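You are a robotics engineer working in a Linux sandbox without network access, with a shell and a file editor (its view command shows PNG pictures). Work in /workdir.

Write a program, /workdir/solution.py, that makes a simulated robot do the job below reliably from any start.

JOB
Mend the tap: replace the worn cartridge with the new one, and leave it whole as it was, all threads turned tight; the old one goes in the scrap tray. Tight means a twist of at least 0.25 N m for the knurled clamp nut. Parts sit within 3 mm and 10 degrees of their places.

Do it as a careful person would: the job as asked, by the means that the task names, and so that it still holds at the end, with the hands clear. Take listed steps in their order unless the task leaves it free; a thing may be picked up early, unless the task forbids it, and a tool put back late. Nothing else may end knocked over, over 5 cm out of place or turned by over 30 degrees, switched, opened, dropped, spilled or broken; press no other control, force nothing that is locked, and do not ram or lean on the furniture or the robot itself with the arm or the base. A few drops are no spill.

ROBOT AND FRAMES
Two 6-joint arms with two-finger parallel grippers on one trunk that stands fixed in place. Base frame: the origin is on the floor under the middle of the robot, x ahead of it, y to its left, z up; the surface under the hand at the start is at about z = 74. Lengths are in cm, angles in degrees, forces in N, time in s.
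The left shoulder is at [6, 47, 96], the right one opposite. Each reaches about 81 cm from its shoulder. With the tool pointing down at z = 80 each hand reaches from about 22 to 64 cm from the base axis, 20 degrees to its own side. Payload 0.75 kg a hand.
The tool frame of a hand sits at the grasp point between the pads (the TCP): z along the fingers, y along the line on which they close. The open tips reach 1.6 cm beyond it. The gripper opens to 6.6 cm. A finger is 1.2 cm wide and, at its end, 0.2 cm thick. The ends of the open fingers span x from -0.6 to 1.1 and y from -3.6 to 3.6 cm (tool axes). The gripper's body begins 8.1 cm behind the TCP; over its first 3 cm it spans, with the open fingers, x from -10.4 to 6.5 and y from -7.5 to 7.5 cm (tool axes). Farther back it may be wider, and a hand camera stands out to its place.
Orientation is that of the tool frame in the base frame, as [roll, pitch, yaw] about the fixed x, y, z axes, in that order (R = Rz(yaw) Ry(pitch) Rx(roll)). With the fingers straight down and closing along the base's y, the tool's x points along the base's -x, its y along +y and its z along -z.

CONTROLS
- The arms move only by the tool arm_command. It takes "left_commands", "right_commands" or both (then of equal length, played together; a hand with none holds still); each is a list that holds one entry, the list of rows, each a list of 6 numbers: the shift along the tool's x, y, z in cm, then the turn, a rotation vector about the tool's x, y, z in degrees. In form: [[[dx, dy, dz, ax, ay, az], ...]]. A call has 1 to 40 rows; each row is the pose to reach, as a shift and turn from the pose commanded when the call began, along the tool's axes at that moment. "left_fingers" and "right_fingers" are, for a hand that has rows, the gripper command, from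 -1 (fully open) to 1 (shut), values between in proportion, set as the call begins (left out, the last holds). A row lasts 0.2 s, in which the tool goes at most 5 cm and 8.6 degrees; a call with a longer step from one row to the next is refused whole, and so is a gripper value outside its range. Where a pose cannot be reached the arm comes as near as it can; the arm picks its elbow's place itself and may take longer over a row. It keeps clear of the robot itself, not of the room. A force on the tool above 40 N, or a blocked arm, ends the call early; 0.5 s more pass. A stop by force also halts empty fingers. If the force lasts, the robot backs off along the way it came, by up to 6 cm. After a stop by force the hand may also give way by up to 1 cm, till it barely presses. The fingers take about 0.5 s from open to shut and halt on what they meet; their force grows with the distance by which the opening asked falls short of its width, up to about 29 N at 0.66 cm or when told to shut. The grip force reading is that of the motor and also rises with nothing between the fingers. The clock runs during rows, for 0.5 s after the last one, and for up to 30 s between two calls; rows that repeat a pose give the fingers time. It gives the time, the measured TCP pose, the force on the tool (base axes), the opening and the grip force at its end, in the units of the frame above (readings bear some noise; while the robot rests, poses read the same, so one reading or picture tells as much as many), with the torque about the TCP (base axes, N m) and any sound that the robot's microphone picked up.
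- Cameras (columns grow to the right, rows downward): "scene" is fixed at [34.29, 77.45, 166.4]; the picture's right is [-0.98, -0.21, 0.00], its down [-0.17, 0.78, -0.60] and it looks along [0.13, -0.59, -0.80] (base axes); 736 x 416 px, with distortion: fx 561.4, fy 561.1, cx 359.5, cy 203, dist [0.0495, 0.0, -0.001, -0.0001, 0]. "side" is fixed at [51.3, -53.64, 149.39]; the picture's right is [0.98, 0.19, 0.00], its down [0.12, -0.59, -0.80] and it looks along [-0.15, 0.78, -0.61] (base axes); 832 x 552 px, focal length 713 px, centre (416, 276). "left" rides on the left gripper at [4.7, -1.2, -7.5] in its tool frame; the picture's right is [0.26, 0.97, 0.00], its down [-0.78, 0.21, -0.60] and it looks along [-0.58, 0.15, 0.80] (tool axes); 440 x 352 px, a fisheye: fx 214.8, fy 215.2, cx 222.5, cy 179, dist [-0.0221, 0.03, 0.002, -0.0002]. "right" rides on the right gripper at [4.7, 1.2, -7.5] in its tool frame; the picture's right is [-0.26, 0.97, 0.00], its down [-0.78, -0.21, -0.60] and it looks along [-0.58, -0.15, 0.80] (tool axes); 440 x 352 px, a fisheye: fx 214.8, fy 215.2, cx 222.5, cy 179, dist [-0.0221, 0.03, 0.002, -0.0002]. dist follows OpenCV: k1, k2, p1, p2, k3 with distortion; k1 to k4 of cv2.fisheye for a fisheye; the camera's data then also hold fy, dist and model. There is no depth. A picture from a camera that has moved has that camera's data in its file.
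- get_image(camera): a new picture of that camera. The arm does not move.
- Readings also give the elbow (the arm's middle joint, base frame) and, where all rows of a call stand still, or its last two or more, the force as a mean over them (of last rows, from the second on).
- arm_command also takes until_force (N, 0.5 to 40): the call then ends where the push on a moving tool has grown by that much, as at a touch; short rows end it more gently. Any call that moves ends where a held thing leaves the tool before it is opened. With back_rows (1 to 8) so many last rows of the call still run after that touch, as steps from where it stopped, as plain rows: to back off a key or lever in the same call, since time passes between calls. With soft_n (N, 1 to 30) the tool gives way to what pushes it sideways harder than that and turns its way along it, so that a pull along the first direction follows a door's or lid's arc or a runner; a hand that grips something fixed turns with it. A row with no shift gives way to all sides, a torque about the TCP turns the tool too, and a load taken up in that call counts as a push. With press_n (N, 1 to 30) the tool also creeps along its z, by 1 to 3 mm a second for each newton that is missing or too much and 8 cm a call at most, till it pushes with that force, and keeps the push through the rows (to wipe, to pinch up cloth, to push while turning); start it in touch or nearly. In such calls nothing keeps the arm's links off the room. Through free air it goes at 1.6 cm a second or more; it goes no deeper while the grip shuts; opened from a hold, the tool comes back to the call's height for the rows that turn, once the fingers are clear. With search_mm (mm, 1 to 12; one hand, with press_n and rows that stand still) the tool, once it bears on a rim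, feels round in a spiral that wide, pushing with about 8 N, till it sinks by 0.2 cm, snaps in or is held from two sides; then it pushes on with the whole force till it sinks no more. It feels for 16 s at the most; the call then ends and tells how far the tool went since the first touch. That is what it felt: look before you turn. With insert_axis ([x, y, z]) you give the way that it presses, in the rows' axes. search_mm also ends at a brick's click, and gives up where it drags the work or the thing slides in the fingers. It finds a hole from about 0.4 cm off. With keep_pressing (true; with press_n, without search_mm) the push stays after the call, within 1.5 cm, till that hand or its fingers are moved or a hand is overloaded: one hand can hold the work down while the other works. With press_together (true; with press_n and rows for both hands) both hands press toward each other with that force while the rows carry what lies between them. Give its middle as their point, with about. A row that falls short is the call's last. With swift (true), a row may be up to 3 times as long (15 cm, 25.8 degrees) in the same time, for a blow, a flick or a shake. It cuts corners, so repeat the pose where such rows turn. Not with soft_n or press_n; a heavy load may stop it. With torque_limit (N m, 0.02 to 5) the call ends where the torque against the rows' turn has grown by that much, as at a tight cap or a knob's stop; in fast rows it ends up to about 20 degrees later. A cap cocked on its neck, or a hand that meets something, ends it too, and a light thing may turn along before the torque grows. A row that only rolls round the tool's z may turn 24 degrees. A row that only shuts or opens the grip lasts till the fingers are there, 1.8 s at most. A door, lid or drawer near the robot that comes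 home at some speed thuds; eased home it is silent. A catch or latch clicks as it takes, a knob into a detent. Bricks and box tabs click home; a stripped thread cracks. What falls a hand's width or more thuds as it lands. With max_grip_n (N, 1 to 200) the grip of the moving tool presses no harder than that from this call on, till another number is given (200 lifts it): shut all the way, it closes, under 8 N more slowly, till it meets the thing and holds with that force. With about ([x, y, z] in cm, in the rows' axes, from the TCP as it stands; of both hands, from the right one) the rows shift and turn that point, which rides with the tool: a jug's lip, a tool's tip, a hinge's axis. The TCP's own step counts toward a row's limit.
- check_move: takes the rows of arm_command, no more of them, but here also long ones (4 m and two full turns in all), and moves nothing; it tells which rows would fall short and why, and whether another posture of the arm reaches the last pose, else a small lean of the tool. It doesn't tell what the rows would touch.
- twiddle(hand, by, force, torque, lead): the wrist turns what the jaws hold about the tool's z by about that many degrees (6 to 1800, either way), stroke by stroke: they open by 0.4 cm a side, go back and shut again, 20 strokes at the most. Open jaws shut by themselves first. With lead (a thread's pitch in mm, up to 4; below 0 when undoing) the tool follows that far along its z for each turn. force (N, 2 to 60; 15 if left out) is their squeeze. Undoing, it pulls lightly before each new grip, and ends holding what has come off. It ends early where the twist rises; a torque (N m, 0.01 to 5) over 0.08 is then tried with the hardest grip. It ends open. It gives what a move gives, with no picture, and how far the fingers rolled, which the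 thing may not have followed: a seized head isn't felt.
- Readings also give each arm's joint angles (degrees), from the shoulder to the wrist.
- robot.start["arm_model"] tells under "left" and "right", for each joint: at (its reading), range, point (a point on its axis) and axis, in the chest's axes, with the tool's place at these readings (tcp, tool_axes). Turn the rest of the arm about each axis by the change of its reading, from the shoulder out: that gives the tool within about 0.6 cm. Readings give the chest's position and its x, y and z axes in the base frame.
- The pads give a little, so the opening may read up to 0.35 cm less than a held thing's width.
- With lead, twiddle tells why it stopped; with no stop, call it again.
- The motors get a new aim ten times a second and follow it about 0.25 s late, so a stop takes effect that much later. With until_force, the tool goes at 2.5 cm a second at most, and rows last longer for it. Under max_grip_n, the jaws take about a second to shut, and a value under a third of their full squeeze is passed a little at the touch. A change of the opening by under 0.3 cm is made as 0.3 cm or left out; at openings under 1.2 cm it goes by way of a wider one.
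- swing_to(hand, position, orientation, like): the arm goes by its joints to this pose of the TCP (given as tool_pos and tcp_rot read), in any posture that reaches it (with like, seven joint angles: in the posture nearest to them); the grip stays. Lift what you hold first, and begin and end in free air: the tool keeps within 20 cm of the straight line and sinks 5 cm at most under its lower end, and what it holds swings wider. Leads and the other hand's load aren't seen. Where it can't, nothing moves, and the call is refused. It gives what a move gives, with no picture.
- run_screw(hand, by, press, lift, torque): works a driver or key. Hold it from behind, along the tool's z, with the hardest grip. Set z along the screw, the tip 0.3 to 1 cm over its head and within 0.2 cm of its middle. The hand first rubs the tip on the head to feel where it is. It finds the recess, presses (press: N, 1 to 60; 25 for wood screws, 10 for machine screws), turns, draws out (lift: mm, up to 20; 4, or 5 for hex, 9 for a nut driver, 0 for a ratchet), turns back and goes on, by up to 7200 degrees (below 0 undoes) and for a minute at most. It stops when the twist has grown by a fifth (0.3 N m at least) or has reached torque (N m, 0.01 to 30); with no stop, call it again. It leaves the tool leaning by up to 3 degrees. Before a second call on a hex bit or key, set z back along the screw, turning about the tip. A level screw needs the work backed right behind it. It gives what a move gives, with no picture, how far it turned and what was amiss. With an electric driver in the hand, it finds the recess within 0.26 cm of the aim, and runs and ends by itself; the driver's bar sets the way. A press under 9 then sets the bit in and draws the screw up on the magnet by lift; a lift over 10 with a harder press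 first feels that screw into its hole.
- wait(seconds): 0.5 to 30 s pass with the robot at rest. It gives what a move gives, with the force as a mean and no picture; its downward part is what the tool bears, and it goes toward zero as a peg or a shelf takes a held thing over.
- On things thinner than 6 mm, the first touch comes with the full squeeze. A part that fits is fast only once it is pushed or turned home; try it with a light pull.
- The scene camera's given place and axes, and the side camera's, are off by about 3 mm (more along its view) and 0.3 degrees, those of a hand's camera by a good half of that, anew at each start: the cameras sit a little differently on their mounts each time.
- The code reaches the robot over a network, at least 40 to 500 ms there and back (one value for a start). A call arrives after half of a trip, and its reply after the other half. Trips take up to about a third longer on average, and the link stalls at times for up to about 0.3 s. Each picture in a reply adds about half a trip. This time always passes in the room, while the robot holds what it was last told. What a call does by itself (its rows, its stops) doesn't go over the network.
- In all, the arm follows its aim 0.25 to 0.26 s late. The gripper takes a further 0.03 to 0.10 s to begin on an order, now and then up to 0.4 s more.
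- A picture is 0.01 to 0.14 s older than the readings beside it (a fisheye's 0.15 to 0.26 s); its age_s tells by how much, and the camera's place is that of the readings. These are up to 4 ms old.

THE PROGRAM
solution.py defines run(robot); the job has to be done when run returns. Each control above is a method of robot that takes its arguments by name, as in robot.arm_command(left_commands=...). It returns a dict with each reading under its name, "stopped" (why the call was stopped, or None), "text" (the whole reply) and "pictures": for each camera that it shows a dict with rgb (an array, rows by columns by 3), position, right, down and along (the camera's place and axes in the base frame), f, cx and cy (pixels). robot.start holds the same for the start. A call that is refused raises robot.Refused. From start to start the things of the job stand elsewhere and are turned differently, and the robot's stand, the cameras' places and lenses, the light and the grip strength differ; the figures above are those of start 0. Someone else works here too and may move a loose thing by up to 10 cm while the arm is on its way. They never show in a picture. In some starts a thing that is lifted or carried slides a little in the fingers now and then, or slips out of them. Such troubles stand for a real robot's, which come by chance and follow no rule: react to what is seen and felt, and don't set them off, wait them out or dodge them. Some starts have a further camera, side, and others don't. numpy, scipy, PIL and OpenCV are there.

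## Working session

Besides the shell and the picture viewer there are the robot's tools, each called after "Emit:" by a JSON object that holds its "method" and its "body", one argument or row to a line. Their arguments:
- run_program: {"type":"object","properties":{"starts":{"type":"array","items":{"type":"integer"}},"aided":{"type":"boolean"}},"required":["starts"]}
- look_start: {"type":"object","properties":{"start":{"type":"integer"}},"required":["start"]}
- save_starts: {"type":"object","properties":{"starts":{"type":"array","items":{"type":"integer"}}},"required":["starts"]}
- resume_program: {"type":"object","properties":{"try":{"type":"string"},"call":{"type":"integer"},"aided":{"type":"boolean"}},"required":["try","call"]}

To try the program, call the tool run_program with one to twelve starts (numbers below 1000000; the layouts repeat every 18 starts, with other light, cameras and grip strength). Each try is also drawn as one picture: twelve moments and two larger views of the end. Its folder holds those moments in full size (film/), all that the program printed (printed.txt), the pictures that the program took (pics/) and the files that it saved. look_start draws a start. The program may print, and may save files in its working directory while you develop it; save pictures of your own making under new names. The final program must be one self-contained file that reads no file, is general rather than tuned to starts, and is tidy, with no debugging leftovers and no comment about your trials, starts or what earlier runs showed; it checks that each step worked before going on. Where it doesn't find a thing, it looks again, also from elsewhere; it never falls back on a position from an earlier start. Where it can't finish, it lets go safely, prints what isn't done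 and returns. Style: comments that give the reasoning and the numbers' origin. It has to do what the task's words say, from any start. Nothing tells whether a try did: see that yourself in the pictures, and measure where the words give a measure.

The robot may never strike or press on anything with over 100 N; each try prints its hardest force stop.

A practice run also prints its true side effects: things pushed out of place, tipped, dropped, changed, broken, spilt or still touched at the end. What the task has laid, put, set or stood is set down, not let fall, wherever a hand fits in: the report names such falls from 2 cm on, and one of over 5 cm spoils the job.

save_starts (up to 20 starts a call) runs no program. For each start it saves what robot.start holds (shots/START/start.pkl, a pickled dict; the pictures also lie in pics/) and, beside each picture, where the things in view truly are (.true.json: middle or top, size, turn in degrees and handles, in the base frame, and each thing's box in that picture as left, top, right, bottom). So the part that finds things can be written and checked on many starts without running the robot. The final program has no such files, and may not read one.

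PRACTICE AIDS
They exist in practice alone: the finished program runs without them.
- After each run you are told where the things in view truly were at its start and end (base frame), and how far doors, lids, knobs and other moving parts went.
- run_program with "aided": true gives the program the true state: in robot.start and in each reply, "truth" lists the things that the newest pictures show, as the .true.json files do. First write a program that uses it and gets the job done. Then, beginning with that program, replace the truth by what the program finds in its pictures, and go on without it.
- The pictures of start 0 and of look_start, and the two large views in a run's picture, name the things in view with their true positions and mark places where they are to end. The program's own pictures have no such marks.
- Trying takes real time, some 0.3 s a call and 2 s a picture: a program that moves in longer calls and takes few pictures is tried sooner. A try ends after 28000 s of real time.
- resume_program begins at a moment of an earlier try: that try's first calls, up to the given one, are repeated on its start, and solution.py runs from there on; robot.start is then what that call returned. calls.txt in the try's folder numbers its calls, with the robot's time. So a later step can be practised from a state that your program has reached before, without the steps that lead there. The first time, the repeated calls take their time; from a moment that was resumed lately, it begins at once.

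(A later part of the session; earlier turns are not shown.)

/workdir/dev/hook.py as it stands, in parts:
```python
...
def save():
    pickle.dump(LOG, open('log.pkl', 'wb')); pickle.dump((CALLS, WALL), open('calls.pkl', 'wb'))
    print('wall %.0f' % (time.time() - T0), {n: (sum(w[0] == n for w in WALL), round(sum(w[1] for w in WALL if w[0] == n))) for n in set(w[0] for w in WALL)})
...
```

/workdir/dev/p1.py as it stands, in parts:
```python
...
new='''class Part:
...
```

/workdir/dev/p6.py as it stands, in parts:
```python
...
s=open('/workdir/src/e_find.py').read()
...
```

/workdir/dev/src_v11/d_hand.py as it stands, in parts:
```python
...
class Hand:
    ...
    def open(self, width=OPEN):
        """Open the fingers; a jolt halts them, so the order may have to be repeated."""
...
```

```bash
cd /workdir && cat src/d_hand.py
```

```text
# ---------------------------------------------------------------------------------------------
# A hand
# ---------------------------------------------------------------------------------------------

class Hand:
    """One arm with its gripper and camera.  p and R are the tool's true pose."""

    OPEN = 6.6
    MATCHED = 0.6       # the least correlation of a picture with the map that counts as a match
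    TRAVEL_Z = 96.0     # a cartridge hanging from here passes 4 cm over the tap's collar
    # The outline of the +y fingertip, open, as the hand's camera sees it (tool axes).
    FINGERTIP = np.array([[1.04, 4.32, 0.38], [0.91, 3.3, 1.65],
                          [-0.09, 3.27, 1.58], [-0.85, 3.5, -0.51]])

    def __init__(self, robot, side, bench):
        self.robot, self.side, self.bench = robot, side, bench
        self.shoulder = np.array([6.0, 47.0 if side == "left" else -47.0, 96.0])
        self._take(robot.start)
        self.aim_p, self.aim_R = self.sagless(self.read_p, self.read_R)     # the commanded pose
        self.shift, self.twist = np.zeros(3), np.eye(3)         # the true pose less the one read
        self.matched_at, self.score = None, 0.0
        self.part, self.grasp, self.lean = None, None, 0        # what it holds, and how
        self.home = np.array([28.0, 1.05 * self.shoulder[1], 104.0])
        view = View(robot.start["pictures"][side])
        self.mount_R = self.read_R.T @ view.R
        self.mount = self._find_mount(view.placed(self.read_R.T @ (view.p - self.read_p), self.mount_R))

    def _take(self, reply):
        def reading(name):
            return np.array(reply[f"{self.side}_{name}"], float)
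        self.read_p = reading("tool_pos")
        self.read_R = Rotation.from_euler("xyz", reading("tcp_rot"), degrees=True).as_matrix()
        self.force, self.moment = reading("contact_force"), reading("moment")
        self.width = float(reading("width"))
        self.joints = reading("joint angles")
        # The roll of forearm and wrist together: about the tool's yaw, counted from the arm's line.
        self.wrist = (self.joints[4] + self.joints[6]) * (1 if self.side == "left" else -1)
        self.stopped = reply.get("stopped")

    def _find_mount(self, view):
        """The camera's true place on the gripper, from the dark fingertips in its picture."""
        points, tangents = [], []
        for side in (-1, 1):
            corners = self.FINGERTIP * [1, side, 1]
            for a, b in zip(corners, corners[1:]):
                points += [a + t * (b - a) for t in np.linspace(0.15, 0.85, 8)]
                tangents += [side * (a - b)] * 8
        points, tangents = np.array(points), np.array(tangents)
        grey, given = view.rgb.astype(float).mean(2), view.p
        for reach in (10, 5, 3):
            edges, normals, _ = find_edges(view, grey, points, tangents, reach, signed=True)

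            def misfit(p):
                off = ((view.placed(p, view.R).project(points) - edges) * normals).sum(1)
                return np.r_[off, p - given]
            view = view.placed(least_squares(misfit, view.p, loss="cauchy", f_scale=0.5).x, view.R)
        return view.p

    @property
    def p(self):
        return self.read_p + self.shift

    @property
    def R(self):
        return self.twist @ self.read_R

    def azimuth(self, place):
        """The direction in which the arm reaches out for a place: the middle of the wrist's yaw."""
        return bearing(place - self.shoulder)

    def facing(self, place, lean):
        """The yaw for working at a place: along the arm's line, as a rule.

        Near by, a leaning hand would line up with the forearm, which is the wrist's dead point.
        """
        azimuth = self.azimuth(place)
        return azimuth - np.copysign(30, azimuth) * (lean > 20 and apart(place, self.shoulder) < 62)

    def yaws(self, place, lean):
        """That yaw, and others all round for where it does not do."""
        yaw, azimuth = self.facing(place, lean), self.azimuth(place)
        others = [yaw + side * off for off in range(30, 151, 30) for side in (1, -1)]
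        return [yaw] + [y for y in others if lean <= 20 or 25 < abs(wrap(y - azimuth)) < 165]

    def reaches(self, p, R):
        """The wrist lies 20 cm behind the tool point, and gets 60.6 cm from the shoulder."""
        return np.linalg.norm(p - 20 * R[:, 2] - self.shoulder) < 59.5

    def sagless(self, p, R):
        """The command that holds a pose: the arm's weight bends the shoulder, 1.3 degrees at 50 cm."""
        raised = turn(np.cross(p - self.shoulder, UP) * 1.3 / 50)
        return self.shoulder + raised @ (p - self.shoulder), raised @ R

    def within_reach(self, p, R):
        """A point, drawn toward the shoulder as far as the arm needs."""
        while not self.reaches(p, R) and apart(p, self.shoulder) > 30:
            p = p - 0.25 * heading(self.azimuth(p))
        return p

    def overhead(self, place, R):
        """The point at travelling height over a place, or the nearest that the arm reaches."""
        return self.within_reach(at_height(place, max(place[2], self.TRAVEL_Z)), R)

    # -- holding ------------------------------------------------------------------------------

    def hold(self, part):
        """Note the part's pose in the tool's frame."""
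        self.part, self.grasp = part, (self.R.T @ (part.foot - self.p), self.R.T @ part.R)

    def load(self):
        """The pose of the held part, if it still sits in the fingers as last noted."""
        return self.p + self.R @ self.grasp[0], self.R @ self.grasp[1]

    def yaw_for(self, direction):
        """The yaw at which the held part's x axis has this bearing."""
        return direction - bearing(tool_rot(0) @ self.grasp[1][:, 0])

    def carrying_to(self, foot, yaw, axis=UP):
        """The tool's pose, at about this yaw, that gives the held part this foot and axis."""
        R = tool_rot(yaw, self.lean)
        R = swing(R @ self.grasp[1][:, 2], axis) @ R
        return foot - R @ self.grasp[0], R

    # -- seeing -------------------------------------------------------------------------------

    def look(self):
        """Take a picture, and measure the hand's true pose by it."""
        picture = self.robot.get_image(camera=self.side)["pictures"][self.side]
        view = View(picture).placed(self.p + self.R @ self.mount, self.R @ self.mount_R)
        # The readings' error changes by about 0.3 cm and 1 degree over 10 cm.
        way = 100 if self.matched_at is None else np.linalg.norm(self.read_p - self.matched_at)
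        cm, degrees = min(1.5, 0.1 + 0.03 * way), min(3, 0.6 + 0.07 * way)
        found, self.score = self.bench.match(view, cm, degrees)
        if self.score < self.MATCHED and degrees < 2:
            found, self.score = self.bench.match(view, 0.6, 2)
        if self.score < self.MATCHED:
            return view
        R = found.R @ self.mount_R.T
        self.twist, self.shift = R @ self.read_R.T, found.p - R @ self.mount - self.read_p
        self.matched_at = self.read_p
        return found

    # -- moving -------------------------------------------------------------------------------

    def _command(self, rows, **options):
        """Play rows, and keep track of the commanded pose."""
        rows = [[float(v) for v in row] for row in rows]
        reply = self.robot.arm_command(**{f"{self.side}_commands": [rows]}, **options)
        self._take(reply)
        self.aim_p = self.aim_p + self.aim_R @ rows[-1][:3]
        self.aim_R = self.aim_R @ turn(rows[-1][3:])
        # A stop, or a pose out of reach, makes where the arm got to the commanded pose.
        if self.stopped or "out of reach" in reply["text"]:
            self.aim_p, self.aim_R = self.read_p, self.read_R
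        if self.grasp and (self.width < self.part.width - 0.5 or "left the tool" in str(self.stopped)):
            self.part.foot, self.grasp = self.load()[0], None
            raise Mishap(f"the {self.part.name} slipped")

    def press(self, force, seconds, way=-UP, **options):
        """Creep straight down (or up) till the hand pushes with this force; then stop pushing."""
        try:
            self._command([np.zeros(6)] * round(seconds / 0.2), press_n=force,
                          insert_axis=(self.aim_R.T @ way).tolist(), **options)
        finally:
            self.anchor()

    def anchor(self):
        """Command the measured pose anew, for pressing has moved the command by an unknown way."""
        p, R = self.sagless(self.read_p, self.read_R)
        with contextlib.suppress(self.robot.Refused):       # at the very end of the arm's reach
            self._take(self.robot.swing_to(
                hand=self.side, position=p.tolist(), like=self.joints.tolist(),
                orientation=Rotation.from_matrix(R).as_euler("xyz", degrees=True).tolist()))
        self.aim_p, self.aim_R = p, R

    def nudge(self, shift, rotation=(0, 0, 0)):
        """Shift and turn the commanded pose (base axes), at most 2.5 cm and 8 degrees a row."""
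        row = np.r_[self.aim_R.T @ shift, self.aim_R.T @ rotation]
        count = int(min(39, 1 + 1.58 * max(np.linalg.norm(shift) / 2.5, np.linalg.norm(rotation) / 8)))
        eased = (1 - np.cos(np.pi * np.arange(1, count + 1) / count)) / 2
        self._command([row * part for part in np.r_[eased, 1]])

    def roll(self, angle, rise=0.0, pace=20, **options):
        """Turn the last joint alone; counter-clockwise from above counts positive."""
        count = int(min(39, np.ceil(abs(angle) / pace)))
        row = np.array([0, 0, -rise, 0, 0, -angle])
        self._command([row * min(1, (i + 1) / count) for i in range(count + 1)], **options)

    def aim_at(self, p, R):
        """Command a pose as it is, without regard to where the hand has got to."""
        p, R = self.sagless(p - self.shift, self.twist.T @ R)
        self.nudge(p - self.aim_p, turn_of(R @ self.aim_R.T))

    def relax(self):
        """Command the pose that the hand is in, so that it neither pushes nor springs off."""
        self.aim_at(self.p, self.R)

    def shut(self, force=200):
        """Shut the fingers; gives their opening, which says nothing if a jolt has halted them."""
        for _ in range(2):
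            self._command([np.zeros(6)] * 2, max_grip_n=force, **{f"{self.side}_fingers": 1})
            if not self.stopped:
                return self.width
        raise Mishap(f"the {self.side} hand is caught on something")

    def open(self, width=OPEN):
        """Open the fingers; a jolt halts them, so the order may have to be repeated."""
        self.part = self.grasp = None
        for _ in range(4):
            self._command([np.zeros(6)] * 2, **{f"{self.side}_fingers": 1 - 2 * width / self.OPEN})
            if self.width > width - 0.3 and not self.stopped:
                return
        raise Trouble(f"the {self.side} gripper does not open")

    def move(self, p, R):
        """Go straight to a pose through free air, to within the joints' friction (1 to 4 cm)."""
        # A big change of yaw has to go the way round that the wrist's stops allow.
        wrist = wrap(bearing(R[:, 1]) - 90 - self.azimuth(p))
        if abs(wrist - self.wrist) > 100:
            self.roll(np.clip(wrist, -160, 160) - self.wrist)
        self.aim_at(p, R)
        if self.stopped or np.linalg.norm(p - self.p) > 7:
            raise Trouble(f"the {self.side} arm did not get through")

    def correct(self, p, R):
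        """Add the pose's error to the command.  Repeated, this works through the friction."""
        self.nudge(p - self.p, turn_of(self.twist.T @ R @ self.read_R.T))

    def lift(self, z):
        """Rise to about this height; friction holds a rising hand back by 1 to 4 cm."""
        z = min(z, self.TRAVEL_Z - 1)
        for _ in range(3):
            if self.p[2] < z - 1:
                self.nudge(self.within_reach(at_height(self.p, z + 1), self.R) - self.p)

    def travel(self, p, R):
        """Go over everything to a pose."""
        if apart(p, self.p) > 2.5 or np.linalg.norm(turn_of(R @ self.R.T)) > 20:
            if self.p[2] < self.TRAVEL_Z - 2:
                self.move(self.overhead(at_height(self.p, self.TRAVEL_Z + 1), self.R), self.R)
            if np.linalg.norm(self.overhead(p, R) - p) > 0.5:
                self.move(self.overhead(p, R), R)
        self.move(p, R)

    def descend(self, p, R):
        """Go down to a grasp in steps, each of which corrects the sideways error.

        Gives False if something holds the hand up before it gets there.  The force reading is
        mostly friction, which swings by 5 N, so only its growth since the last free step counts.
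        """
        free = None
        for _ in range(20):
            z, left = self.p[2], self.p[2] - p[2]
            if left < 0.04:
                return True
            asked = min(max(0.8, left / 3), left + 0.02)
            # From 2.8 cm down the open fingers pass the shroud, with 0.5 cm to spare.
            if left > 2.8 and abs(R[:2, 1] @ (p - self.p)[:2]) > 0.25:
                asked = np.clip(left - 3.4, 0, asked)
            self.correct(at_height(p, z - asked), R)
            if z - self.p[2] > 0.6 * asked:
                free = self.force[2] if free is None else min(self.force[2], free + 1)
            if self.stopped or self.force[2] > 8 + (5 if free is None else free):
                break
        return self.p[2] < p[2] + 0.4

    def hold_out(self, p, yaw, direction):
        """Go to a place with the fingers down, at this yaw, and raise them till they point level."""
        self.travel(p, tool_rot(yaw))
        self.aim_at(p, swing(-UP, heading(direction)) @ tool_rot(yaw))

    def withdraw(self):
        """If the fingers point level, back off along them and point them down again."""
        if self.R[2, 2] > -0.3:
            self.nudge(-8 * self.R[:, 2])
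            self.aim_at(self.p, swing(self.R[:, 2], -UP) @ self.R)

    def let_go(self):
        """Open and back off; what still hangs in the fingers is lowered first, 8 cm a press."""
        self.grasp = None
        if self.part and self.shut(self.part.squeeze) > 0.5:
            self.withdraw()
            for _ in range(3):
                self.press(3, 6.0)
        if self.width < self.OPEN - 0.3:
            self.open()
        self.withdraw()
        self.lift(self.p[2] + 4)

    def park(self):
        """Out of the other arm's way and of the fixed camera's view."""
        if np.linalg.norm(self.p - self.home) > 5:
            self.travel(self.home, tool_rot(0))
```

```bash
cd /workdir && cat src/f_part.py
```

```text
# ---------------------------------------------------------------------------------------------
# The round parts
# ---------------------------------------------------------------------------------------------

GREY = (-0.19, -0.27)
PADS = np.array([0.25, 0, 0.8])     # the middle of the fingers' pads, in the tool's frame


class Part:
    """A round part of the tap.  Its pose (foot, R) is that of its foot, with z along its axis.

    Upside-down it stands and is handled alike; the pose is then that of the end it stands on.
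    """

    name = ""
    drums = rims = ()   # its solid, as (radius, bottom, top), and its edges, as (radius, height)
    under_rims = ()     # the edges that it shows from below, if it can stand upside-down
    hollow = (0, 0)     # the radius and height of the room inside it, which is open below
    matt = False        # whether its sides show too; polished ones mirror the wood
    face = None         # a circle (radius, height) on which it shows its tint (red, yellow)
    tint = None
    seat_z = None       # the height of its foot in the whole tap
    entry = None        # how far over its seat it can first catch on something
    sunk = None         # how far over its seat it is past that, and stops at worst in its fit
    tight_fit = False
    height_error = 0.3  # of what a picture gives for it on the tap
    grip = None         # the height of the tool point over its foot
    waist = None        # where along its axis the pads take it when it lies, if it can be stood up
    width = None        # the fingers' opening on it
    squeeze = 200       # newtons; 200 is all that the gripper has
    spans = (0,)        # the points along its x axis that need room on the bench
    aim = None          # the bearing that its x axis has in the tap, where that matters

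    def __init__(self):
        self.foot, self.R, self.inverted = None, np.eye(3), False
        self.mishaps = 0
        self.height = self.drums[-1][2]
        self.half = 0.42 * self.height                  # from its foot to the middle of its bulk
        self.lying_z = BENCH_Z + self.drums[0][0]       # the height of its axis when it lies

    def on_tap(self):
        return self.foot[2] > BENCH_Z + 8

    def lies(self):
        return self.R[2, 2] < 0.5

    def over_seat(self):
        return self.foot[2] - self.seat_z

    def sits_right(self, most):
        return self.over_seat() < most and not self.is_askew()

    def is_askew(self):
        return angle_between(self.R[:, 2], UP) > 10

    def middle(self):
        return self.foot + self.half * self.R[:, 2]

    def other_end(self, foot, R):
        """The pose that has its origin on the other end face, and the same x axis."""
        return foot + self.height * R[:, 2], R @ turn([180, 0, 0])

    def grasp_point(self, foot, R, axis=UP):
        """The tool point that has the pads' middle on its axis.

        A leaning fingertip reaches lower with its corner, so it is held that much higher.
        """
        return foot + (self.grip - 0.8 + 0.4 * np.linalg.norm(np.cross(R[:, 2], axis))) * axis - R @ PADS

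    def grasp_across(self, fingers, side):
        """The tool's pose on it as it lies; side 1 has the camera at its foot, -1 at its top."""
        closing = unit(np.cross(side * self.R[:, 2], fingers))
        R = np.c_[np.cross(closing, fingers), closing, fingers]
        return at_height(self.foot + self.waist * self.R[:, 2], self.lying_z + 0.2) - R @ PADS, R

    # -- its looks; from here to `fit`, poses are those of its true foot -----------------------

    def outline(self, view, foot, R, count):
        """Points and tangents (in the part's axes) of the contours that a camera sees."""
        eye, points, tangents, lying = R.T @ (view.p - foot), [], [], abs(R[2, 2]) < 0.5
        for radius, z in [*self.rims] * int(R[2, 2] > -0.5) + [*self.under_rims] * int(R[2, 2] < 0.5):
            for angle in np.linspace(0, 360, count * (1 + 2 * lying), endpoint=False):
                points.append(at_height(radius * heading(angle), z))
                tangents.append(heading(angle + 90))
        for radius, bottom, top in self.drums:
            if self.matt and apart(eye, (0, 0)) > 2 * radius:
                aside = np.degrees(np.arccos(radius / apart(eye, (0, 0))))
                for z in np.linspace(bottom + 0.3, top - 0.3, count * (1 + 2 * lying) // 8):
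                    points += [radius * heading(bearing(eye) + a) + z * UP for a in (-aside, aside)]
                    tangents += [UP, UP]
        points, tangents = np.array(points), np.array(tangents)
        sight = points[:, None] + unit(eye - points)[:, None] * np.arange(0.1, 8, 0.1)[:, None]
        r, z = np.hypot(sight[..., 0], sight[..., 1]), sight[..., 2]
        solid = np.any([(r < radius - 0.02) & (z > bottom) & (z < top)
                        for radius, bottom, top in self.drums], axis=0)
        hidden = (solid & ((r > self.hollow[0] + 0.02) | (z > self.hollow[1]))).any(1)
        if foot[2] > BENCH_Z + 8:       # on the tap, what is under the collar's rim is covered
            hidden |= foot[2] + points @ R[2] < COLLAR_Z - 0.5
        kept = np.flatnonzero(~hidden)
        if lying:                       # seen edge-on, the rims would outweigh the sides: thin them
            cell = 12 / count * view.focal[0] / np.linalg.norm(foot - view.p)
            kept = kept[np.unique(view.project(foot + points[kept] @ R.T) // cell, axis=0,
                                  return_index=True)[1]]
        return points[kept], tangents[kept]

    def marks(self, view, feet, R):
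        """How well (0 to 1) the part's markings show, for each of some places of its foot."""
        return np.ones(len(feet))

    def has_tint(self, view, foot, R):
        radius, z = self.face[0], self.face[1] if R[2, 2] > -0.5 else 0
        face = np.array([[at_height(radius * heading(a), z) for a in range(0, 360, 15)]])
        return apart(np.median(view.sample(view.tint(), foot + face @ R.T)[0], axis=0), self.tint) < 0.35

    def _guesses(self, view, foot, R, slack):
        """The few poses, within the slack, at which the most edges run along the contours.

        They come as (score, foot, R).
        """
        pixel = np.linalg.norm(foot + self.grip * R[:, 2] - view.p) / view.focal[0]
        step = max(2.5 * pixel, slack[0] / 60)
        shifts = np.stack(np.meshgrid(*[np.arange(-int(s / step), int(s / step) + 1) * step
                                        for s in slack]), -1).reshape(-1, 3)
        points, tangents = self.outline(view, foot, R, 24)
        scores = view.edges_along(foot + shifts[:, None] + points @ R.T, tangents @ R.T)
        scores *= self.marks(view, foot + shifts, R)
        guesses = []
        while len(guesses) < 4 and scores.max() > 0:
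            best = shifts[scores.argmax()]
            guesses.append((scores.max(), foot + best, R))
            scores[np.linalg.norm(shifts - best, axis=1) < 0.5] = 0
        return guesses

    def _refine(self, view, foot, R, prior, slack):
        """Fit the contours to the edges; gives the share of them that was seen, and the pose."""
        def pose(x):
            return prior + x[:3], R @ turn([x[3], x[4], 0])

        def off(x):
            at, rotation = pose(x)
            return ((view.project(at + points @ rotation.T) - edges) * normals).sum(1)

        def misfit(x):
            # Neighbouring edges err alike, so each counts little, and far ones hardly at all.
            return np.r_[0.5 * weight * np.arctan(off(x) / 0.7), 2 * x / slack]
        x = np.r_[foot - prior, 0, 0]
        for reach in (4, 3, 2):
            at, rotation = pose(x)
            points, tangents = self.outline(view, at, rotation, 48)
            edges, normals, steep = find_edges(view, view.rgb.astype(np.float32),
                                               at + points @ rotation.T, tangents @ rotation.T, reach)
            weight = np.clip(steep / 2 - 0.5, 0, 1)     # grain and noise give 1 grey level a pixel
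            x = x + least_squares(lambda step: misfit(x + step), np.zeros(5), max_nfev=15).x
        at, rotation = pose(x)
        seen = np.mean(weight * (np.abs(off(x)) < 1)) * self.marks(view, at[None], rotation)[0]
        return seen * self.has_tint(view, at, rotation), at, rotation

    def fit(self, view, foot, R, aside, height, tilt, inverted=None):
        """How well (0 to 1) the picture shows the part near a pose, and the pose that it shows.

        It may be off by so many cm aside and in height, and by so many degrees of tilt.
        """
        inverted = self.inverted if inverted is None else inverted
        swap = self.other_end if inverted else lambda *pose: pose
        slack, start = np.array([aside, aside, height, tilt, tilt]), swap(foot, R)
        guesses = self._guesses(view, *start, slack[:3])
        seen, *pose = max((self._refine(view, *guess, start[0], slack) for _, *guess in guesses),
                          key=lambda found: found[0], default=(0.0, *start))
        return seen, *swap(*pose)

    def fit_lying(self, view, near, reach):
        """As fit, for the part on its side within `reach` of a place, any way round."""
        def best(count, poses, slack):
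            starts = [(at_height(middle - self.half * axis, self.lying_z), swing(UP, axis))
                      for middle, axis in poses]
            guesses = [g for start in starts for g in self._guesses(view, *start, (slack, slack, 0))]
            return sorted(guesses, key=lambda guess: -guess[0])[:count]
        rough = best(6, [(near, heading(a)) for a in range(0, 360, 15)], reach)
        fine = best(3, [(foot + self.half * R[:, 2], turn(a * UP) @ R[:, 2])
                        for _, foot, R in rough for a in range(-12, 13, 3)], 0.7)
        fits = [self._refine(view, foot, R, foot, np.array([1, 1, 0.15, 8, 8])) for _, foot, R in fine]
        return max(fits, key=lambda found: found[0], default=(0.0, self.foot, self.R))

    def identify(self, view, near, reach):
        """As fit, for the part on the bench any way up; also gives whether it is upside-down."""
        near = at_height(near, BENCH_Z)
        fits = [(*self.fit(view, near, np.eye(3), reach, 0.15, 1.5, inverted), inverted)
                for inverted in ((False, True) if self.under_rims else (False,))]
        if self.waist:
            fits.append((*self.fit_lying(view, near, reach), False))
        return max(fits, key=lambda found: found[0])


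class Lever(Part):
    """Its x axis runs along the blade; the blue dot is on its +y side."""

    name = "lever"
    drums, rims = [(2.1, 0, 2.3), (1.9, 2.3, 2.57)], [(2.1, 2.3), (1.9, 2.57)]
    under_rims = [(2.08, 0), (0.6, 0)]
    face, tint = (1.4, 2.57), GREY
    seat_z, entry, sunk, tight_fit = BENCH_Z + 14.9, 1.7, 1.1, True
    width = 4.06
    spans = (0, 3.6, 7)

    @property
    def grip(self):
        """Upside-down its blade is under 1 cm from the bench, and the fingertips stay above it."""
        return 2.9 if self.inverted else 2.1

    def sits_right(self, most):
        return super().sits_right(most) and abs(wrap(bearing(self.R[:, 0]) - self.aim)) < 7

    def _guesses(self, view, foot, R, slack):
        if R[2, 2] < 0.5:
            return super()._guesses(view, foot, R, slack)
        dots = find_dots(view, foot + self.height * UP, slack[0])
        if dots is None:
            return []
        heights = foot[2] + self.height + np.arange(-int(slack[2] / 0.4), int(slack[2] / 0.4) + 1) * 0.4
        return [(1, (red + blue) / 2 - self.height * UP, turn(UP * (bearing(blue - red) - 90)))
                for red, blue in (view.hit(dots, z) for z in heights)]

    def _refine(self, view, foot, R, prior, slack):
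        """Upside-down it shows no dots; the blade's sides, 1.5 cm apart, then give its direction."""
        seen, foot, R = super()._refine(view, foot, R, prior, slack)
        if R[2, 2] < 0.5 and slack[0] > 1:
            sides = np.array([(x, y, 1.8) for x in np.arange(3.5, 9, 0.25) for y in (-0.75, 0.75)])
            turns = np.array([R @ turn(a * UP) for a in range(0, 360, 2)])
            scores = view.edges_along(foot + sides @ turns.transpose(0, 2, 1), turns[:, None, :, 0])
            seen, R = seen * min(1, scores.max() / 0.4), turns[scores.argmax()]
        return seen, foot, R

    def identify(self, view, near, reach):
        """Its two ends have much the same outline; where the dots show too, it is upright."""
        found = self.fit(view, at_height(near, BENCH_Z), np.eye(3), reach, 0.15, 1.5, False)
        return (*found, False) if found[0] > 0.5 else super().identify(view, near, reach)


class Shroud(Part):
    name = "shroud"
    drums, rims = [(2.75, 0, 3.3), (2.35, 3.3, 3.7)], [(2.75, 3.3), (2.35, 3.7), (1.2, 3.7)]
    under_rims, hollow = [(2.73, 0), (2.52, 0), (1.2, 2.7)], (2.52, 2.7)
    face, tint = (1.8, 3.7), GREY
    seat_z, entry, sunk, tight_fit = BENCH_Z + 11.1, 2.9, 1.5, True
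    grip, waist, width = 2.5, 1.9, 5.39


class Nut(Part):
    name = "clamp nut"
    drums, rims = [(2.45, 0, 2.47)], [(2.45, 2.47), (1.19, 2.47)]
    under_rims, hollow = [(2.47, 0), (2.18, 0), (1.25, 2.2)], (2.18, 2.2)
    face, tint = (1.8, 2.47), (0.07, 0.64)      # its inside is a deeper yellow than its top
    seat_z, entry, sunk = BENCH_Z + 11.5, 2.0, 0.85
    grip, waist, width = 2.2, 1.5, 4.86
    PITCH, THREAD = 0.15, 0.6       # cm a turn, and cm from tight to free


class Ring(Part):
    name = "pressure ring"
    drums, rims = [(1.9, 0, 0.85)], [(1.9, 0), (1.9, 0.85), (1.16, 0.85)]
    face, tint = (1.5, 0.85), GREY
    seat_z, entry, sunk = BENCH_Z + 12.6, 2.5, 0.35
    grip, width, squeeze = 1.85, 3.68, 15

    def grasp_point(self, foot, R, axis=UP):
        """On the tap the fingertips have to stay over the collar, which is wider than the ring."""
        return super().grasp_point(foot, R, axis) + 0.25 * UP * (foot[2] > BENCH_Z + 8)


class Cartridge(Part):
    """Body, neck and stem; it is held by the neck.  Its x axis points to the lug."""

    drums, matt = [(1.75, 0, 3.25), (1.06, 3.25, 5.3), (0.43, 5.3, 7.15)], True
    rims = [(1.75, 0.1), (1.75, 3.25), (1.06, 5.3), (0.43, 5.35), (0.43, 7.15)]
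    face = (0.75, 5.3)
    seat_z, entry, sunk, tight_fit = BENCH_Z + 9.3, 3.2, 2.6, True
    grip, waist, width = 5.55, 4.55, 2.06
    height_error = 0.8              # seated, it shows little more than its thin stem

    def marks(self, view, feet, R):
        """Lying, it shows a white band 0.9 cm from its foot, over a fifth lighter than its body."""
        if R[2, 2] > 0.5:
            return super().marks(view, feet, R)
        arc = [1.75 * turn(a * R[:, 2]) @ UP for a in range(-45, 46, 15)]
        below, band, above = [view.sample(view.tint(), feet[:, None] + z * R[:, 2] + arc)[..., 2]
                              for z in (0.4, 0.9, 1.5)]
        return np.clip((band - np.maximum(below, above)).mean(1) / 0.2, 0, 1)


class WornCartridge(Cartridge):
    name, tint = "worn cartridge", (-0.03, -0.13)

    def marks(self, view, feet, R):
        """It is as brown as the bench; standing, its dark olive stem tells it from the wood."""
        if R[2, 2] < 0.5:
            return super().marks(view, feet, R)
        stem = feet[:, None] + np.outer(np.linspace(5.8, 7, 7), R[:, 2])
        red, yellow, light = np.median(view.sample(view.tint(), stem), axis=1).T
        return (red - yellow / 2 < -0.06) & (light < -0.15)     # the stem gives -0.22 and -0.9


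class NewCartridge(Cartridge):
    name, tint = "new cartridge", (-0.62, -0.82)
    lug_read_at = None              # where it stood when the lug's direction was read


def find_collar(view, near):
    """The middle of the empty seat's brass rim, and the share of its outline that was seen.

    Only its outer edge (radius 2.07), where chrome turns yellow, is free of walls and shadows.
    """
    yellow = view.rgb[..., 0].astype(np.float32) - view.rgb[..., 2]
    outward = np.array([heading(a) for a in range(0, 360, 5)])

    def rim(xy):
        return at_height(xy, COLLAR_Z) + 2.07 * outward

    def off(xy):
        return ((view.project(rim(xy)) - edges) * normals).sum(1)
    middle = near[:2]
    for reach in (10, 5, 3):
        edges, normals, steep = find_edges(view, yellow, rim(middle), np.cross(UP, outward), reach,
                                           signed=True)
        weight = np.clip(steep / 6 - 0.3, 0, 1)
        middle = least_squares(lambda xy: weight * off(xy), middle, loss="cauchy", f_scale=0.5).x
    return at_height(middle, COLLAR_Z), np.mean(weight * (np.abs(off(middle)) < 1))


def find_mark(view, centre, radius, width):
    """The bearing of the bluest stretch, `width` cm long, of a level circle.

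    That is the blue lug against the wood, or the notch in the brass collar.  Also gives how many
    times more it stands out than any other stretch.
    """
    image = view.rgb[..., 2].astype(np.float32) - view.rgb[..., 1]
    angles = np.arange(0.0, 360)
    circle = centre + np.array([[(radius + d) * heading(a) for a in angles] for d in (-0.05, 0, 0.05)])
    profile = view.sample(image, circle).mean(0)
    profile = np.maximum(profile, 0.6 * np.median(profile))     # lit or shaded, yellow is yellow
    span = round(np.degrees(width / radius))
    profile = profile - median_filter(profile, 3 * span, mode="wrap")
    means = uniform_filter1d(profile, span, mode="wrap")
    off = wrap(angles - means.argmax())
    weight = (np.clip(profile / means.max(), 0.3, 0.7) - 0.3) * (np.abs(off) < 0.8 * span)
    return (wrap(means.argmax() + weight @ off / weight.sum()),
            means.max() / max(means[np.abs(off) > 1.2 * span].max(), 1.0))
```

View /workdir/dev/v/a.png

```text
The path /workdir/dev/v/a.png does not exist. Please provide a valid path.
```

```bash
cd /workdir && cat dev/sheet.py; ls -lt v dev/v 2>/dev/null | head; cat dev/hook2.py | head -80; ls runs | tail -40
```

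```text
import sys,glob
from PIL import Image, ImageDraw
run,a,b=sys.argv[1],int(sys.argv[2]),int(sys.argv[3]); out=sys.argv[4] if len(sys.argv)>4 else 'v/a.png'
fs=sorted(glob.glob(f'/workdir/runs/{run}/pics/*_left.png')+glob.glob(f'/workdir/runs/{run}/pics/*_right.png'))
sel=[f for f in fs if a<=int(f.split('/')[-1].split('_')[0])<=b]
n=6; w,h=330,264
W=Image.new('RGB',(w*n,h*((len(sel)+n-1)//n)))
for i,f in enumerate(sel):
    im=Image.open(f).convert('RGB').resize((w,h),Image.LANCZOS); ImageDraw.Draw(im).text((5,5),f.split('/')[-1],fill=(255,255,0)); W.paste(im,(w*(i%n),h*(i//n)))
W.save('/workdir/'+out); print(len(sel))
v:
total 22828
-rw-r--r-- 1 agent agent 1325900 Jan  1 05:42 a.png
-rw-r--r-- 1 agent agent   84033 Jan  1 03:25 050_start105.png
-rw-r--r-- 1 agent agent   59357 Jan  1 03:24 050_start96.png
-rw-r--r-- 1 agent agent 2005352 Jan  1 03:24 b.png
-rw-r--r-- 1 agent agent 1196474 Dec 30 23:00 sheet.png
-rw-r--r-- 1 agent agent 3429632 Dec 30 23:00 sall.png
-rw-r--r-- 1 agent agent 2239261 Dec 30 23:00 s2.png
-rw-r--r-- 1 agent agent 2359504 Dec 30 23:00 s1.png


# tracing of the job's steps
KEY={'pressure ring':'pressure ring','clamp nut':'knurled clamp nut','shroud':'chrome shroud','lever':'tap lever','worn cartridge':'worn cartridge','new cartridge':'new cartridge'}
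TAG=['']; VERBOSE=False; JOB=[]
def tstr(name):
    t=TRUTH.get(KEY.get(name,name))
    return '' if t is None else 'T %s y%d t%d z%.1f'%(t['centre'][:2],t['yaw'],t['tilt'],t['foot_top_z'][0])
def trace(cls,name):
    f=getattr(cls,name)
    def g(self,*a,**k):
        old=TAG[0]; p=[x.name for x in a if isinstance(x,Part)] or [x.part.name for x in a if isinstance(x,Hand) and x.part]
        TAG[0]=name+' '+(p[0].split(' ')[0] if p else ''); r=self.robot
        print('>',name,*p,'n',r.n,'t %.0f'%r.last['time_s'],'wall %.0f'%(time.time()-T0),flush=True)
        try: return f(self,*a,**k)
        finally: TAG[0]=old
    setattr(cls,name,g)
for _n in ('survey','take_off','pick_up','stand_aside','set_down','put_on','check_seat','screw_on','read_notch','read_lug','seek','recover','leave','scrap','stand_up','take_lying','turn_over','retrieve'): trace(Job,_n)
def look2(self,*a,**k):
    v=look(self,*a,tag=TAG[0],**k)
    if self.score<.8: print('      look',len(LOG)-1,self.side,'score %.2f'%self.score,self.shift,turn_of(self.twist))
    return v
Hand.look=look2
_fit=Part.fit
def fit(self,view,foot,R,aside,height,tilt,inverted=None):
    q,f,Q=_fit(self,view,foot,R,aside,height,tilt,inverted)
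    print('    fit',len(LOG)-1,self.name[:8]+('-INV' if (self.inverted if inverted is None else inverted) else ''),'q %.2f'%q,f,'d',f-foot,'tilt %.1f yaw %.1f'%(angle_between(Q[:,2],UP),bearing(Q[:,0])),tstr(self.name))
    if LOG: LOG[-1].setdefault('fits',[]).append((type(self).__name__,foot,R,aside,height,tilt,q,f,Q))
    return q,f,Q
Part.fit=fit
_fl=Part.fit_lying
def fit_lying(self,view,near,reach):
    q,f,Q=_fl(self,view,near,reach)
    print('    lying',len(LOG)-1,self.name[:8],'q %.2f'%q,f+self.height/2*Q[:,2],'head %.0f'%bearing(Q[:,2]),tstr(self.name)); return q,f,Q
Part.fit_lying=fit_lying
_mark=find_mark
def find_mark(*a):
    r=_mark(*a); print('    mark %.1f clarity %.1f'%r); return r
_chg=find_changes
def find_changes(a,b):
    r=_chg(a,b); print('    changes',[tuple(int(x) for x in p[:2]) for p in r[:8]]); return r
_str=Bench.strangers
def strangers(self,v,k):
    r=_str(self,v,k); print('    strangers',len(LOG)-1,[tuple(int(x) for x in p[:2]) for p in r[:8]]); return r
Bench.strangers=strangers
_tray=find_tray
def find_tray(*a):
    r=_tray(*a); print('    tray',r,tstr('scrap tray')); return r
_press=Hand.press
def press(self,force,seconds,way=-UP,**k):
    p0=self.p; t0=self.robot.last['time_s']
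    try: _press(self,force,seconds,way,**k)
    finally:
        c=CALLS[-1]; print('    press',force,'up' if way[2]>0 else '',k or '','%.0fs'%(self.robot.last['time_s']-t0),'d',c['p']+self.shift-p0,'F',c['F'],'| anchored d',self.read_p-c['p'],'F',self.force,'foot',self.load()[0] if self.grasp else '','w',self.width)
Hand.press=press
_grip=Job.grip
def grip(self,hand,part,R,lean=0):
    n=self.robot.n
    try: _grip(self,hand,part,R,lean)
    finally: print('    grip',hand.side,lean,'calls',self.robot.n-n,'w',hand.width,'j6 %.0f'%hand.wrist,'held',hand.grasp[0] if hand.grasp else None,'F',hand.force)
Job.grip=grip
_roll=Hand.roll
def roll(self,angle,*a,**k):
    w=self.wrist; _roll(self,angle,*a,**k)
    if self.width<6 and TAG[0].startswith(('screw','take_off clamp')): print('    roll %.1f -> %.1f'%(angle,self.wrist-w),'Mz',self.moment[2],'p',self.p,'F',self.force,'w',self.width)
Hand.roll=roll
_run=run
_Job=Job
import builtins,re
TRACE=[]
def print(*a,flush=False): TRACE.append(' '.join(str(x) for x in a))
def finish():
    save(); open('trace.txt','w').write('\n'.join(TRACE)+'\n')
    for l in TRACE:
        if not l.startswith((' ','>','wall')): builtins.print(l[:110])
def run(robot):
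    try: _run(Spy(robot))
    finally: finish()
047_start86
047_start87
047_start90
048_start82
048_start86
048_start90
049_start82
049_start90
050_start100
050_start101
050_start102
050_start103
050_start104
050_start105
050_start94
050_start95
050_start96
050_start97
050_start98
050_start99
051_start100
051_start101
051_start104
051_start105
051_start90
051_start94
051_start96
051_start99
052_start106
052_start107
052_start108
052_start109
052_start110
052_start111
052_start112
052_start113
052_start114
052_start115
052_start116
052_start117
```

```bash
cd /workdir && for f in runs/0{37,39,42,46,50,51,52}_start*/printed.txt; do s=$(grep -v "^The tap is mended" $f | tr '\n' '|' | cut -c1-170); [ -n "$s" ] && echo "$(dirname $f | xargs basename): $s"; done
```

```text
037_start47: the worn cartridge was not gripped; trying again|
037_start49: the pressure ring is not between the fingers; trying again|the shroud did not find its way in; trying again|
037_start53: the pressure ring is not between the fingers; trying again|
037_start54: the pressure ring is not between the fingers; trying again|
037_start55: the pressure ring was not gripped; trying again|the worn cartridge slipped; trying again|the worn cartridge has fallen over; trying again|the shroud slipped; trying again
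037_start56: the shroud slipped; trying again|
037_start57: the new cartridge does not sit right; trying again|the lever slipped; trying again|
039_start61: the pressure ring did not find its way in; trying again|
039_start62: the shroud slipped; trying again|the shroud slipped; trying again|the shroud did not find its way in; trying again|Stopped: the shroud was not found.  Not done: fitting t
039_start63: the clamp nut does not sit right; trying again|the clamp nut does not sit right; trying again|the clamp nut does not sit right; trying again|the clamp nut does not sit ri
039_start64: the clamp nut slipped; trying again|the lever is not between the fingers; trying again|
039_start65: the pressure ring slipped; trying again|the pressure ring slipped; trying again|the new cartridge does not sit right; trying again|
039_start66: something was in the way of the lever; trying again|the lever slipped; trying again|
039_start67: the lever slipped; trying again|
042_start73: the shroud is not between the fingers; trying again|the lever slipped; trying again|
042_start77: the lever slipped; trying again|the shroud did not find its way in; trying again|something was in the way of the shroud; trying again|Stopped: the lever was not found.  N
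042_start78: the shroud slipped; trying again|Stopped: the notch for the cartridge's lug was not found.  Not done: finding the notch, fitting the new cartridge, fitting the pressure r
042_start79: the new cartridge is not between the fingers; trying again|the new cartridge is not between the fingers; trying again|
046_start82: something was in the way of the clamp nut; trying again|something was in the way of the clamp nut; trying again|something was in the way of the clamp nut; trying again|so
046_start86: the clamp nut slipped; trying again|
046_start90: the pressure ring does not sit right; trying again|the pressure ring does not sit right; trying again|the pressure ring does not sit right; trying again|the clamp nut doe
050_start101: the pressure ring slipped; trying again|the pressure ring was not gripped; trying again|the pressure ring slipped; trying again|the pressure ring slipped; trying again|th
050_start104: the shroud did not find its way in; trying again|
050_start105: the pressure ring was not gripped; trying again|Stopped: the worn cartridge did not get to the tray.  Not done: scrapping the worn cartridge, finding the notch, fitting t
050_start96: Stopped: the worn cartridge did not get to the tray.  Not done: scrapping the worn cartridge, finding the notch, fitting the new cartridge, fitting the pressure ring, fit
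050_start97: the shroud does not stand where it was; trying again|
050_start99: the shroud did not find its way in; trying again|
051_start105: the lever slipped; trying again|the lever is not on the tap; trying again|Stopped: the lever has fallen out of reach.  Not done: taking off the lever, taking off the shro
052_start106: the new cartridge slipped; trying again|something was in the way to the new cartridge; trying again|the new cartridge slipped; trying again|
052_start107: the worn cartridge slipped; trying again|
052_start111: the worn cartridge slipped; trying again|the lever slipped; trying again|
052_start114: the new cartridge was not gripped; trying again|
052_start115: the new cartridge slipped; trying again|
052_start116: the lever slipped; trying again|the lever is not on the tap; trying again|Stopped: the lever was not found.  Not done: taking off the lever, taking off the shroud, taking
052_start117: the pressure ring was not gripped; trying again|
```

View /workdir/v/a.png

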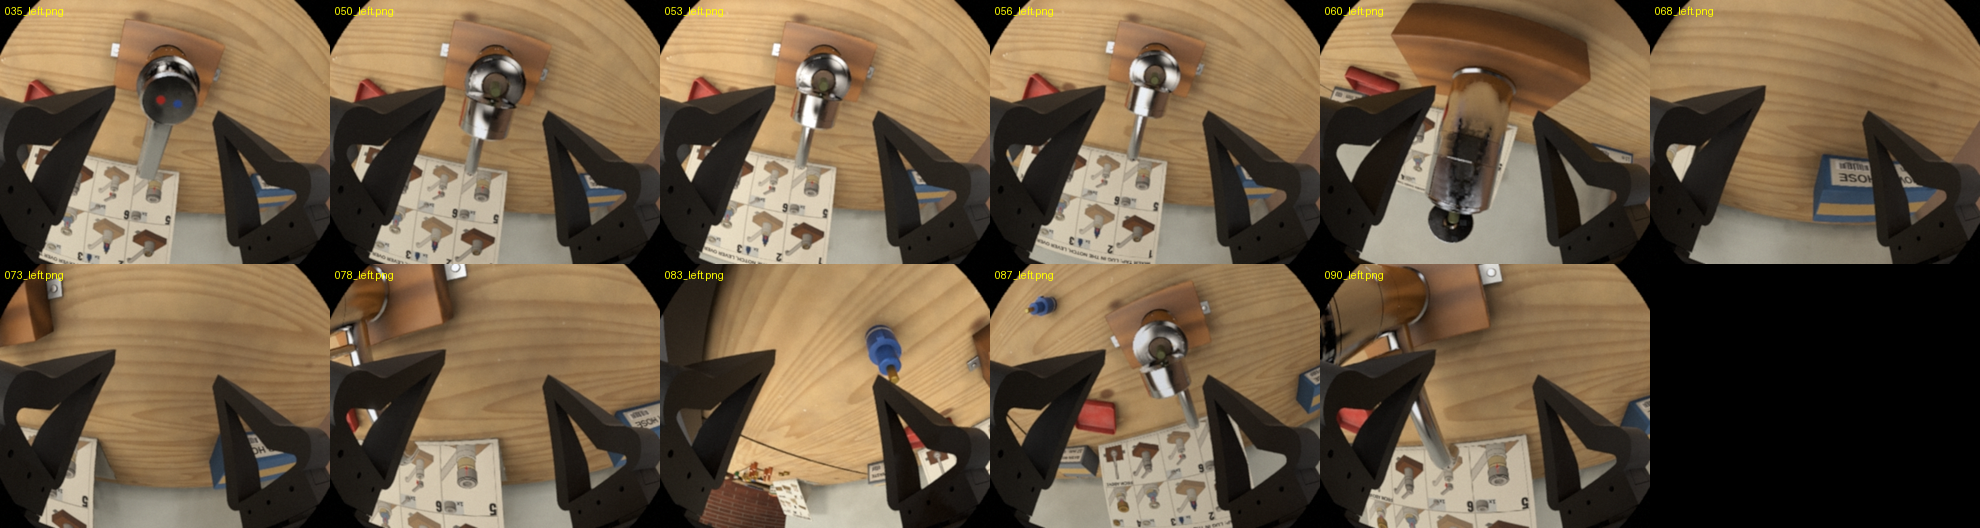

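```bash
cd /workdir && grep -n -A14 "take_off lever" runs/051_start105/trace.txt | head -40 | cut -c1-220; echo; for s in 94 96 99 100 101 104 90; do grep -A9 -m1 "take_off lever" runs/051_start$s/trace.txt | grep "press\|grip" | cut -c1-220; done; sed -n 18,38p runs/052_start116/calls.txt
```

```text
3:> take_off lever n 20 t 50 wall 84
4-    fit 6 lever q 0.78 [54.32 24.56 88.98] d [-0.01 -0.07  0.08] tilt 0.1 yaw 0.6 T [57.6, 25.0] y-90 t0 z88.9
5-    grip left 0 calls 6 w 4.07 j6 28 held [0.14 0.01 2.11] F [ 2.  -1.3  3. ]
6-   STOP 30 stopped in row 10 (left hand): the held thing left the tool
7-    press 30 up  4s d [-0.08  0.03  3.48] F [ 3.5 -0.2  1.5] | anchored d [-0.12  0.06 -0.11] F [ 0.5 -0.4 -0.8] foot  w 0.0
8-the lever slipped; trying again
9-> recover lever n 31 t 75 wall 110
10:> take_off lever n 33 t 77 wall 112
11-    fit 7 lever q 0.00 [54.32 24.63 89.6 ] d [0. 0. 0.] tilt 0.0 yaw 0.6 T [68.3, 28.9] y93 t90 z72.8
12-    fit 7 lever q 0.00 [54.32 24.96 90.95] d [0. 0. 0.] tilt 18.0 yaw 0.0 T [68.3, 28.9] y93 t90 z72.8
13-    fit 7 lever q 0.00 [54.16 24.92 90.95] d [0. 0. 0.] tilt 18.0 yaw 1.2 T [68.3, 28.9] y93 t90 z72.8
14-    fit 7 lever q 0.00 [54.04 24.8  90.95] d [0. 0. 0.] tilt 18.0 yaw 1.3 T [68.3, 28.9] y93 t90 z72.8
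15-    fit 7 lever q 0.00 [53.99 24.63 90.95] d [0. 0. 0.] tilt 18.0 yaw 0.0 T [68.3, 28.9] y93 t90 z72.8
16-    fit 7 lever q 0.00 [54.04 24.46 90.95] d [0. 0. 0.] tilt 18.0 yaw -1.3 T [68.3, 28.9] y93 t90 z72.8
17-    fit 7 lever q 0.00 [54.16 24.34 90.95] d [0. 0. 0.] tilt 18.0 yaw -1.2 T [68.3, 28.9] y93 t90 z72.8
18-    fit 7 lever q 0.00 [54.32 24.3  90.95] d [0. 0. 0.] tilt 18.0 yaw -0.0 T [68.3, 28.9] y93 t90 z72.8
19-    fit 7 lever q 0.00 [54.49 24.34 90.95] d [0. 0. 0.] tilt 18.0 yaw 1.2 T [68.3, 28.9] y93 t90 z72.8
20-    fit 7 lever q 0.00 [54.61 24.46 90.95] d [0. 0. 0.] tilt 18.0 yaw 1.3 T [68.3, 28.9] y93 t90 z72.8
21-    fit 7 lever q 0.00 [54.66 24.63 90.95] d [0. 0. 0.] tilt 18.0 yaw 0.0 T [68.3, 28.9] y93 t90 z72.8
22-    fit 7 lever q 0.00 [54.61 24.8  90.95] d [0. 0. 0.] tilt 18.0 yaw -1.3 T [68.3, 28.9] y93 t90 z72.8
23-    fit 7 lever q 0.00 [54.49 24.92 90.95] d [0. 0. 0.] tilt 18.0 yaw -1.2 T [68.3, 28.9] y93 t90 z72.8
24-    fit 7 lever q 0.00 [54.32 25.25 91.1 ] d [0. 0. 0.] tilt 35.0 yaw 0.0 T [68.3, 28.9] y93 t90 z72.8

    grip left 0 calls 7 w 4.06 j6 35 held [0.17 0.   1.85] F [-5.7  4.5 -0.8]
    press 30 up  4s d [-0.07  0.08  4.18] F [-2.5  0.4 -4.7] | anchored d [-0.04  0.01  0.02] F [ 6.1 -3.2  0.5] foot [48.58 15.5  93.11] w 4.06
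    press 3   5s d [-0.07  0.01 -2.08] F [ 1.6 -0.4  0.4] | anchored d [-0.05  0.02 -0.04] F [ 3.  -1.2 -1.7] foot [40.05 33.89 74.14] w 4.06
    grip left 0 calls 6 w 4.06 j6 32 held [0.2  0.   1.94] F [-0.8  1.3  5.7]
    press 30 up  4s d [-0.09  0.    4.  ] F [ 0.8 -0.3 -3.9] | anchored d [-0.03  0.05  0.02] F [ 3.8 -1.7 -0.4] foot [48.36 25.43 92.93] w 4.06
    press 3   5s d [ 0.03 -0.01 -2.  ] F [ 0.1 -0.3  0.5] | anchored d [-0.1   0.01 -0.06] F [ 2.6 -0.7 -1.4] foot [39.97 44.02 74.19] w 4.06
    grip left 0 calls 6 w 4.07 j6 36 held [ 0.24 -0.01  1.79] F [-2.   1.4  1.9]
    press 30 up  4s d [-0.07  0.03  4.96] F [-4.2  2.3 -3.5] | anchored d [-0.09  0.05 -0.2 ] F [ 7.1 -5.   1.7] foot [48.49 15.92 93.67] w 4.07
    press 3   5s d [-0.08  0.   -2.06] F [-0.3  0.9  0.6] | anchored d [-0.11  0.03 -0.01] F [-1.9  0.6 -0.8] foot [39.98 34.05 74.24] w 4.07
    grip left 0 calls 7 w 4.07 j6 36 held [ 0.28 -0.    1.95] F [-3.3  1.9  3.9]
    press 30 up  4s d [-0.03  0.05  4.63] F [-2.9  1.4 -3.8] | anchored d [-0.1   0.13 -0.32] F [ 5.9 -5.2  0.9] foot [48.83 14.86 93.22] w 4.07
    press 3   5s d [-0.03  0.02 -2.05] F [ 0.8 -0.6  0.9] | anchored d [-0.1  -0.01 -0.05] F [ 2.8 -1.5 -1.7] foot [42.03 31.92 74.05] w 4.07
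    grip left 0 calls 6 w 4.07 j6 29 held [0.11 0.   1.92] F [-3.5  1.3  3. ]
    press 30 up  4s d [-0.16  0.09  4.04] F [ 1.1  0.5 -4.2] | anchored d [-0.05  0.03 -0.11] F [ 4.4 -2.8 -0.3] foot [48.98 25.52 92.84] w 4.07
    press 3   5s d [ 0.    0.   -2.02] F [1.  0.7 0.7] | anchored d [-0.02  0.   -0.02] F [ 2.3 -0.9 -2.2] foot [42.26 43.97 74.25] w 4.07
    press 3   5s d [ 0.19 -0.01 -0.45] F [ 1.3 -1.   3.5] | anchored d [-0.01  0.    0.  ] F [ 3.2 -0.6  3.4] foot [42.47 43.96 73.8 ] w 4.07
    grip left 0 calls 6 w 4.06 j6 33 held [ 0.15 -0.01  1.8 ] F [ 2.5 -0.8  6.6]
    press 30 up  4s d [-0.17  0.07  4.09] F [ 0.5 -0.4 -4.3] | anchored d [-0.08  0.06 -0.16] F [ 6.3 -3.1  0.3] foot [48.81 20.8  92.84] w 4.06
    press 3   5s d [ 0.05  0.01 -2.07] F [ 0.9 -0.4  1.4] | anchored d [-0.02  0.   -0.03] F [ 2.  -0.7 -1.7] foot [42.15 37.91 74.21] w 4.06
    grip left 0 calls 6 w 4.05 j6 27 held [ 0.13 -0.01  1.71] F [-3.   1.9  3.8]
    press 30 up  4s d [-0.06  0.    4.34] F [ 1.4 -0.4 -3.7] | anchored d [-0.09  0.06 -0.23] F [ 5.6 -3.1  0. ] foot [49.39 25.48 93.02] w 4.05
    press 3   5s d [ 0.   -0.03 -2.01] F [-0.6 -0.1  2.5] | anchored d [-0.1   0.01  0.01] F [-0.3  0.1  4.1] foot [41.99 44.04 74.24] w 4.05
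18 47.1 s arm_command
19 50.5 s arm_command
20 50.6 s get_image
21 63.7 s arm_command
22 63.8 s get_image
23 67.8 s arm_command
24 68.8 s arm_command
25 69.0 s get_image
26 70.7 s arm_command
27 71.7 s arm_command
28 72.7 s arm_command
29 73.8 s arm_command
30 74.8 s arm_command
31 75.8 s arm_command
32 77.0 s arm_command
33 80.0 s arm_command
34 80.8 s swing_to
35 81.9 s arm_command
36 83.3 s arm_command
37 84.4 s arm_command
38 84.5 s get_image
```

```bash
cd /workdir && cat > dev/ends.py <<'E'
import sys,glob
from PIL import Image, ImageDraw
runs=sorted(glob.glob(f'/workdir/runs/{sys.argv[1]}_start*'),key=lambda s:int(s.split('start')[-1]))
w,h=480,272; n=4
W=Image.new('RGB',(w*n,h*((len(runs)+n-1)//n)))
for i,r in enumerate(runs):
    f=sorted(glob.glob(r+'/film/*.png'))[-1]
    im=Image.open(f).convert('RGB').resize((w,h),Image.LANCZOS); ImageDraw.Draw(im).text((5,5),r.split('/')[-1],fill=(255,255,0)); W.paste(im,(w*(i%n),h*(i//n)))
W.save('/workdir/v/ends.png')
E
python dev/ends.py 052; grep -v "arm_command$\|get_image$\|swing_to$" runs/052_start117/calls.txt | head
```

```text
(no output)
```

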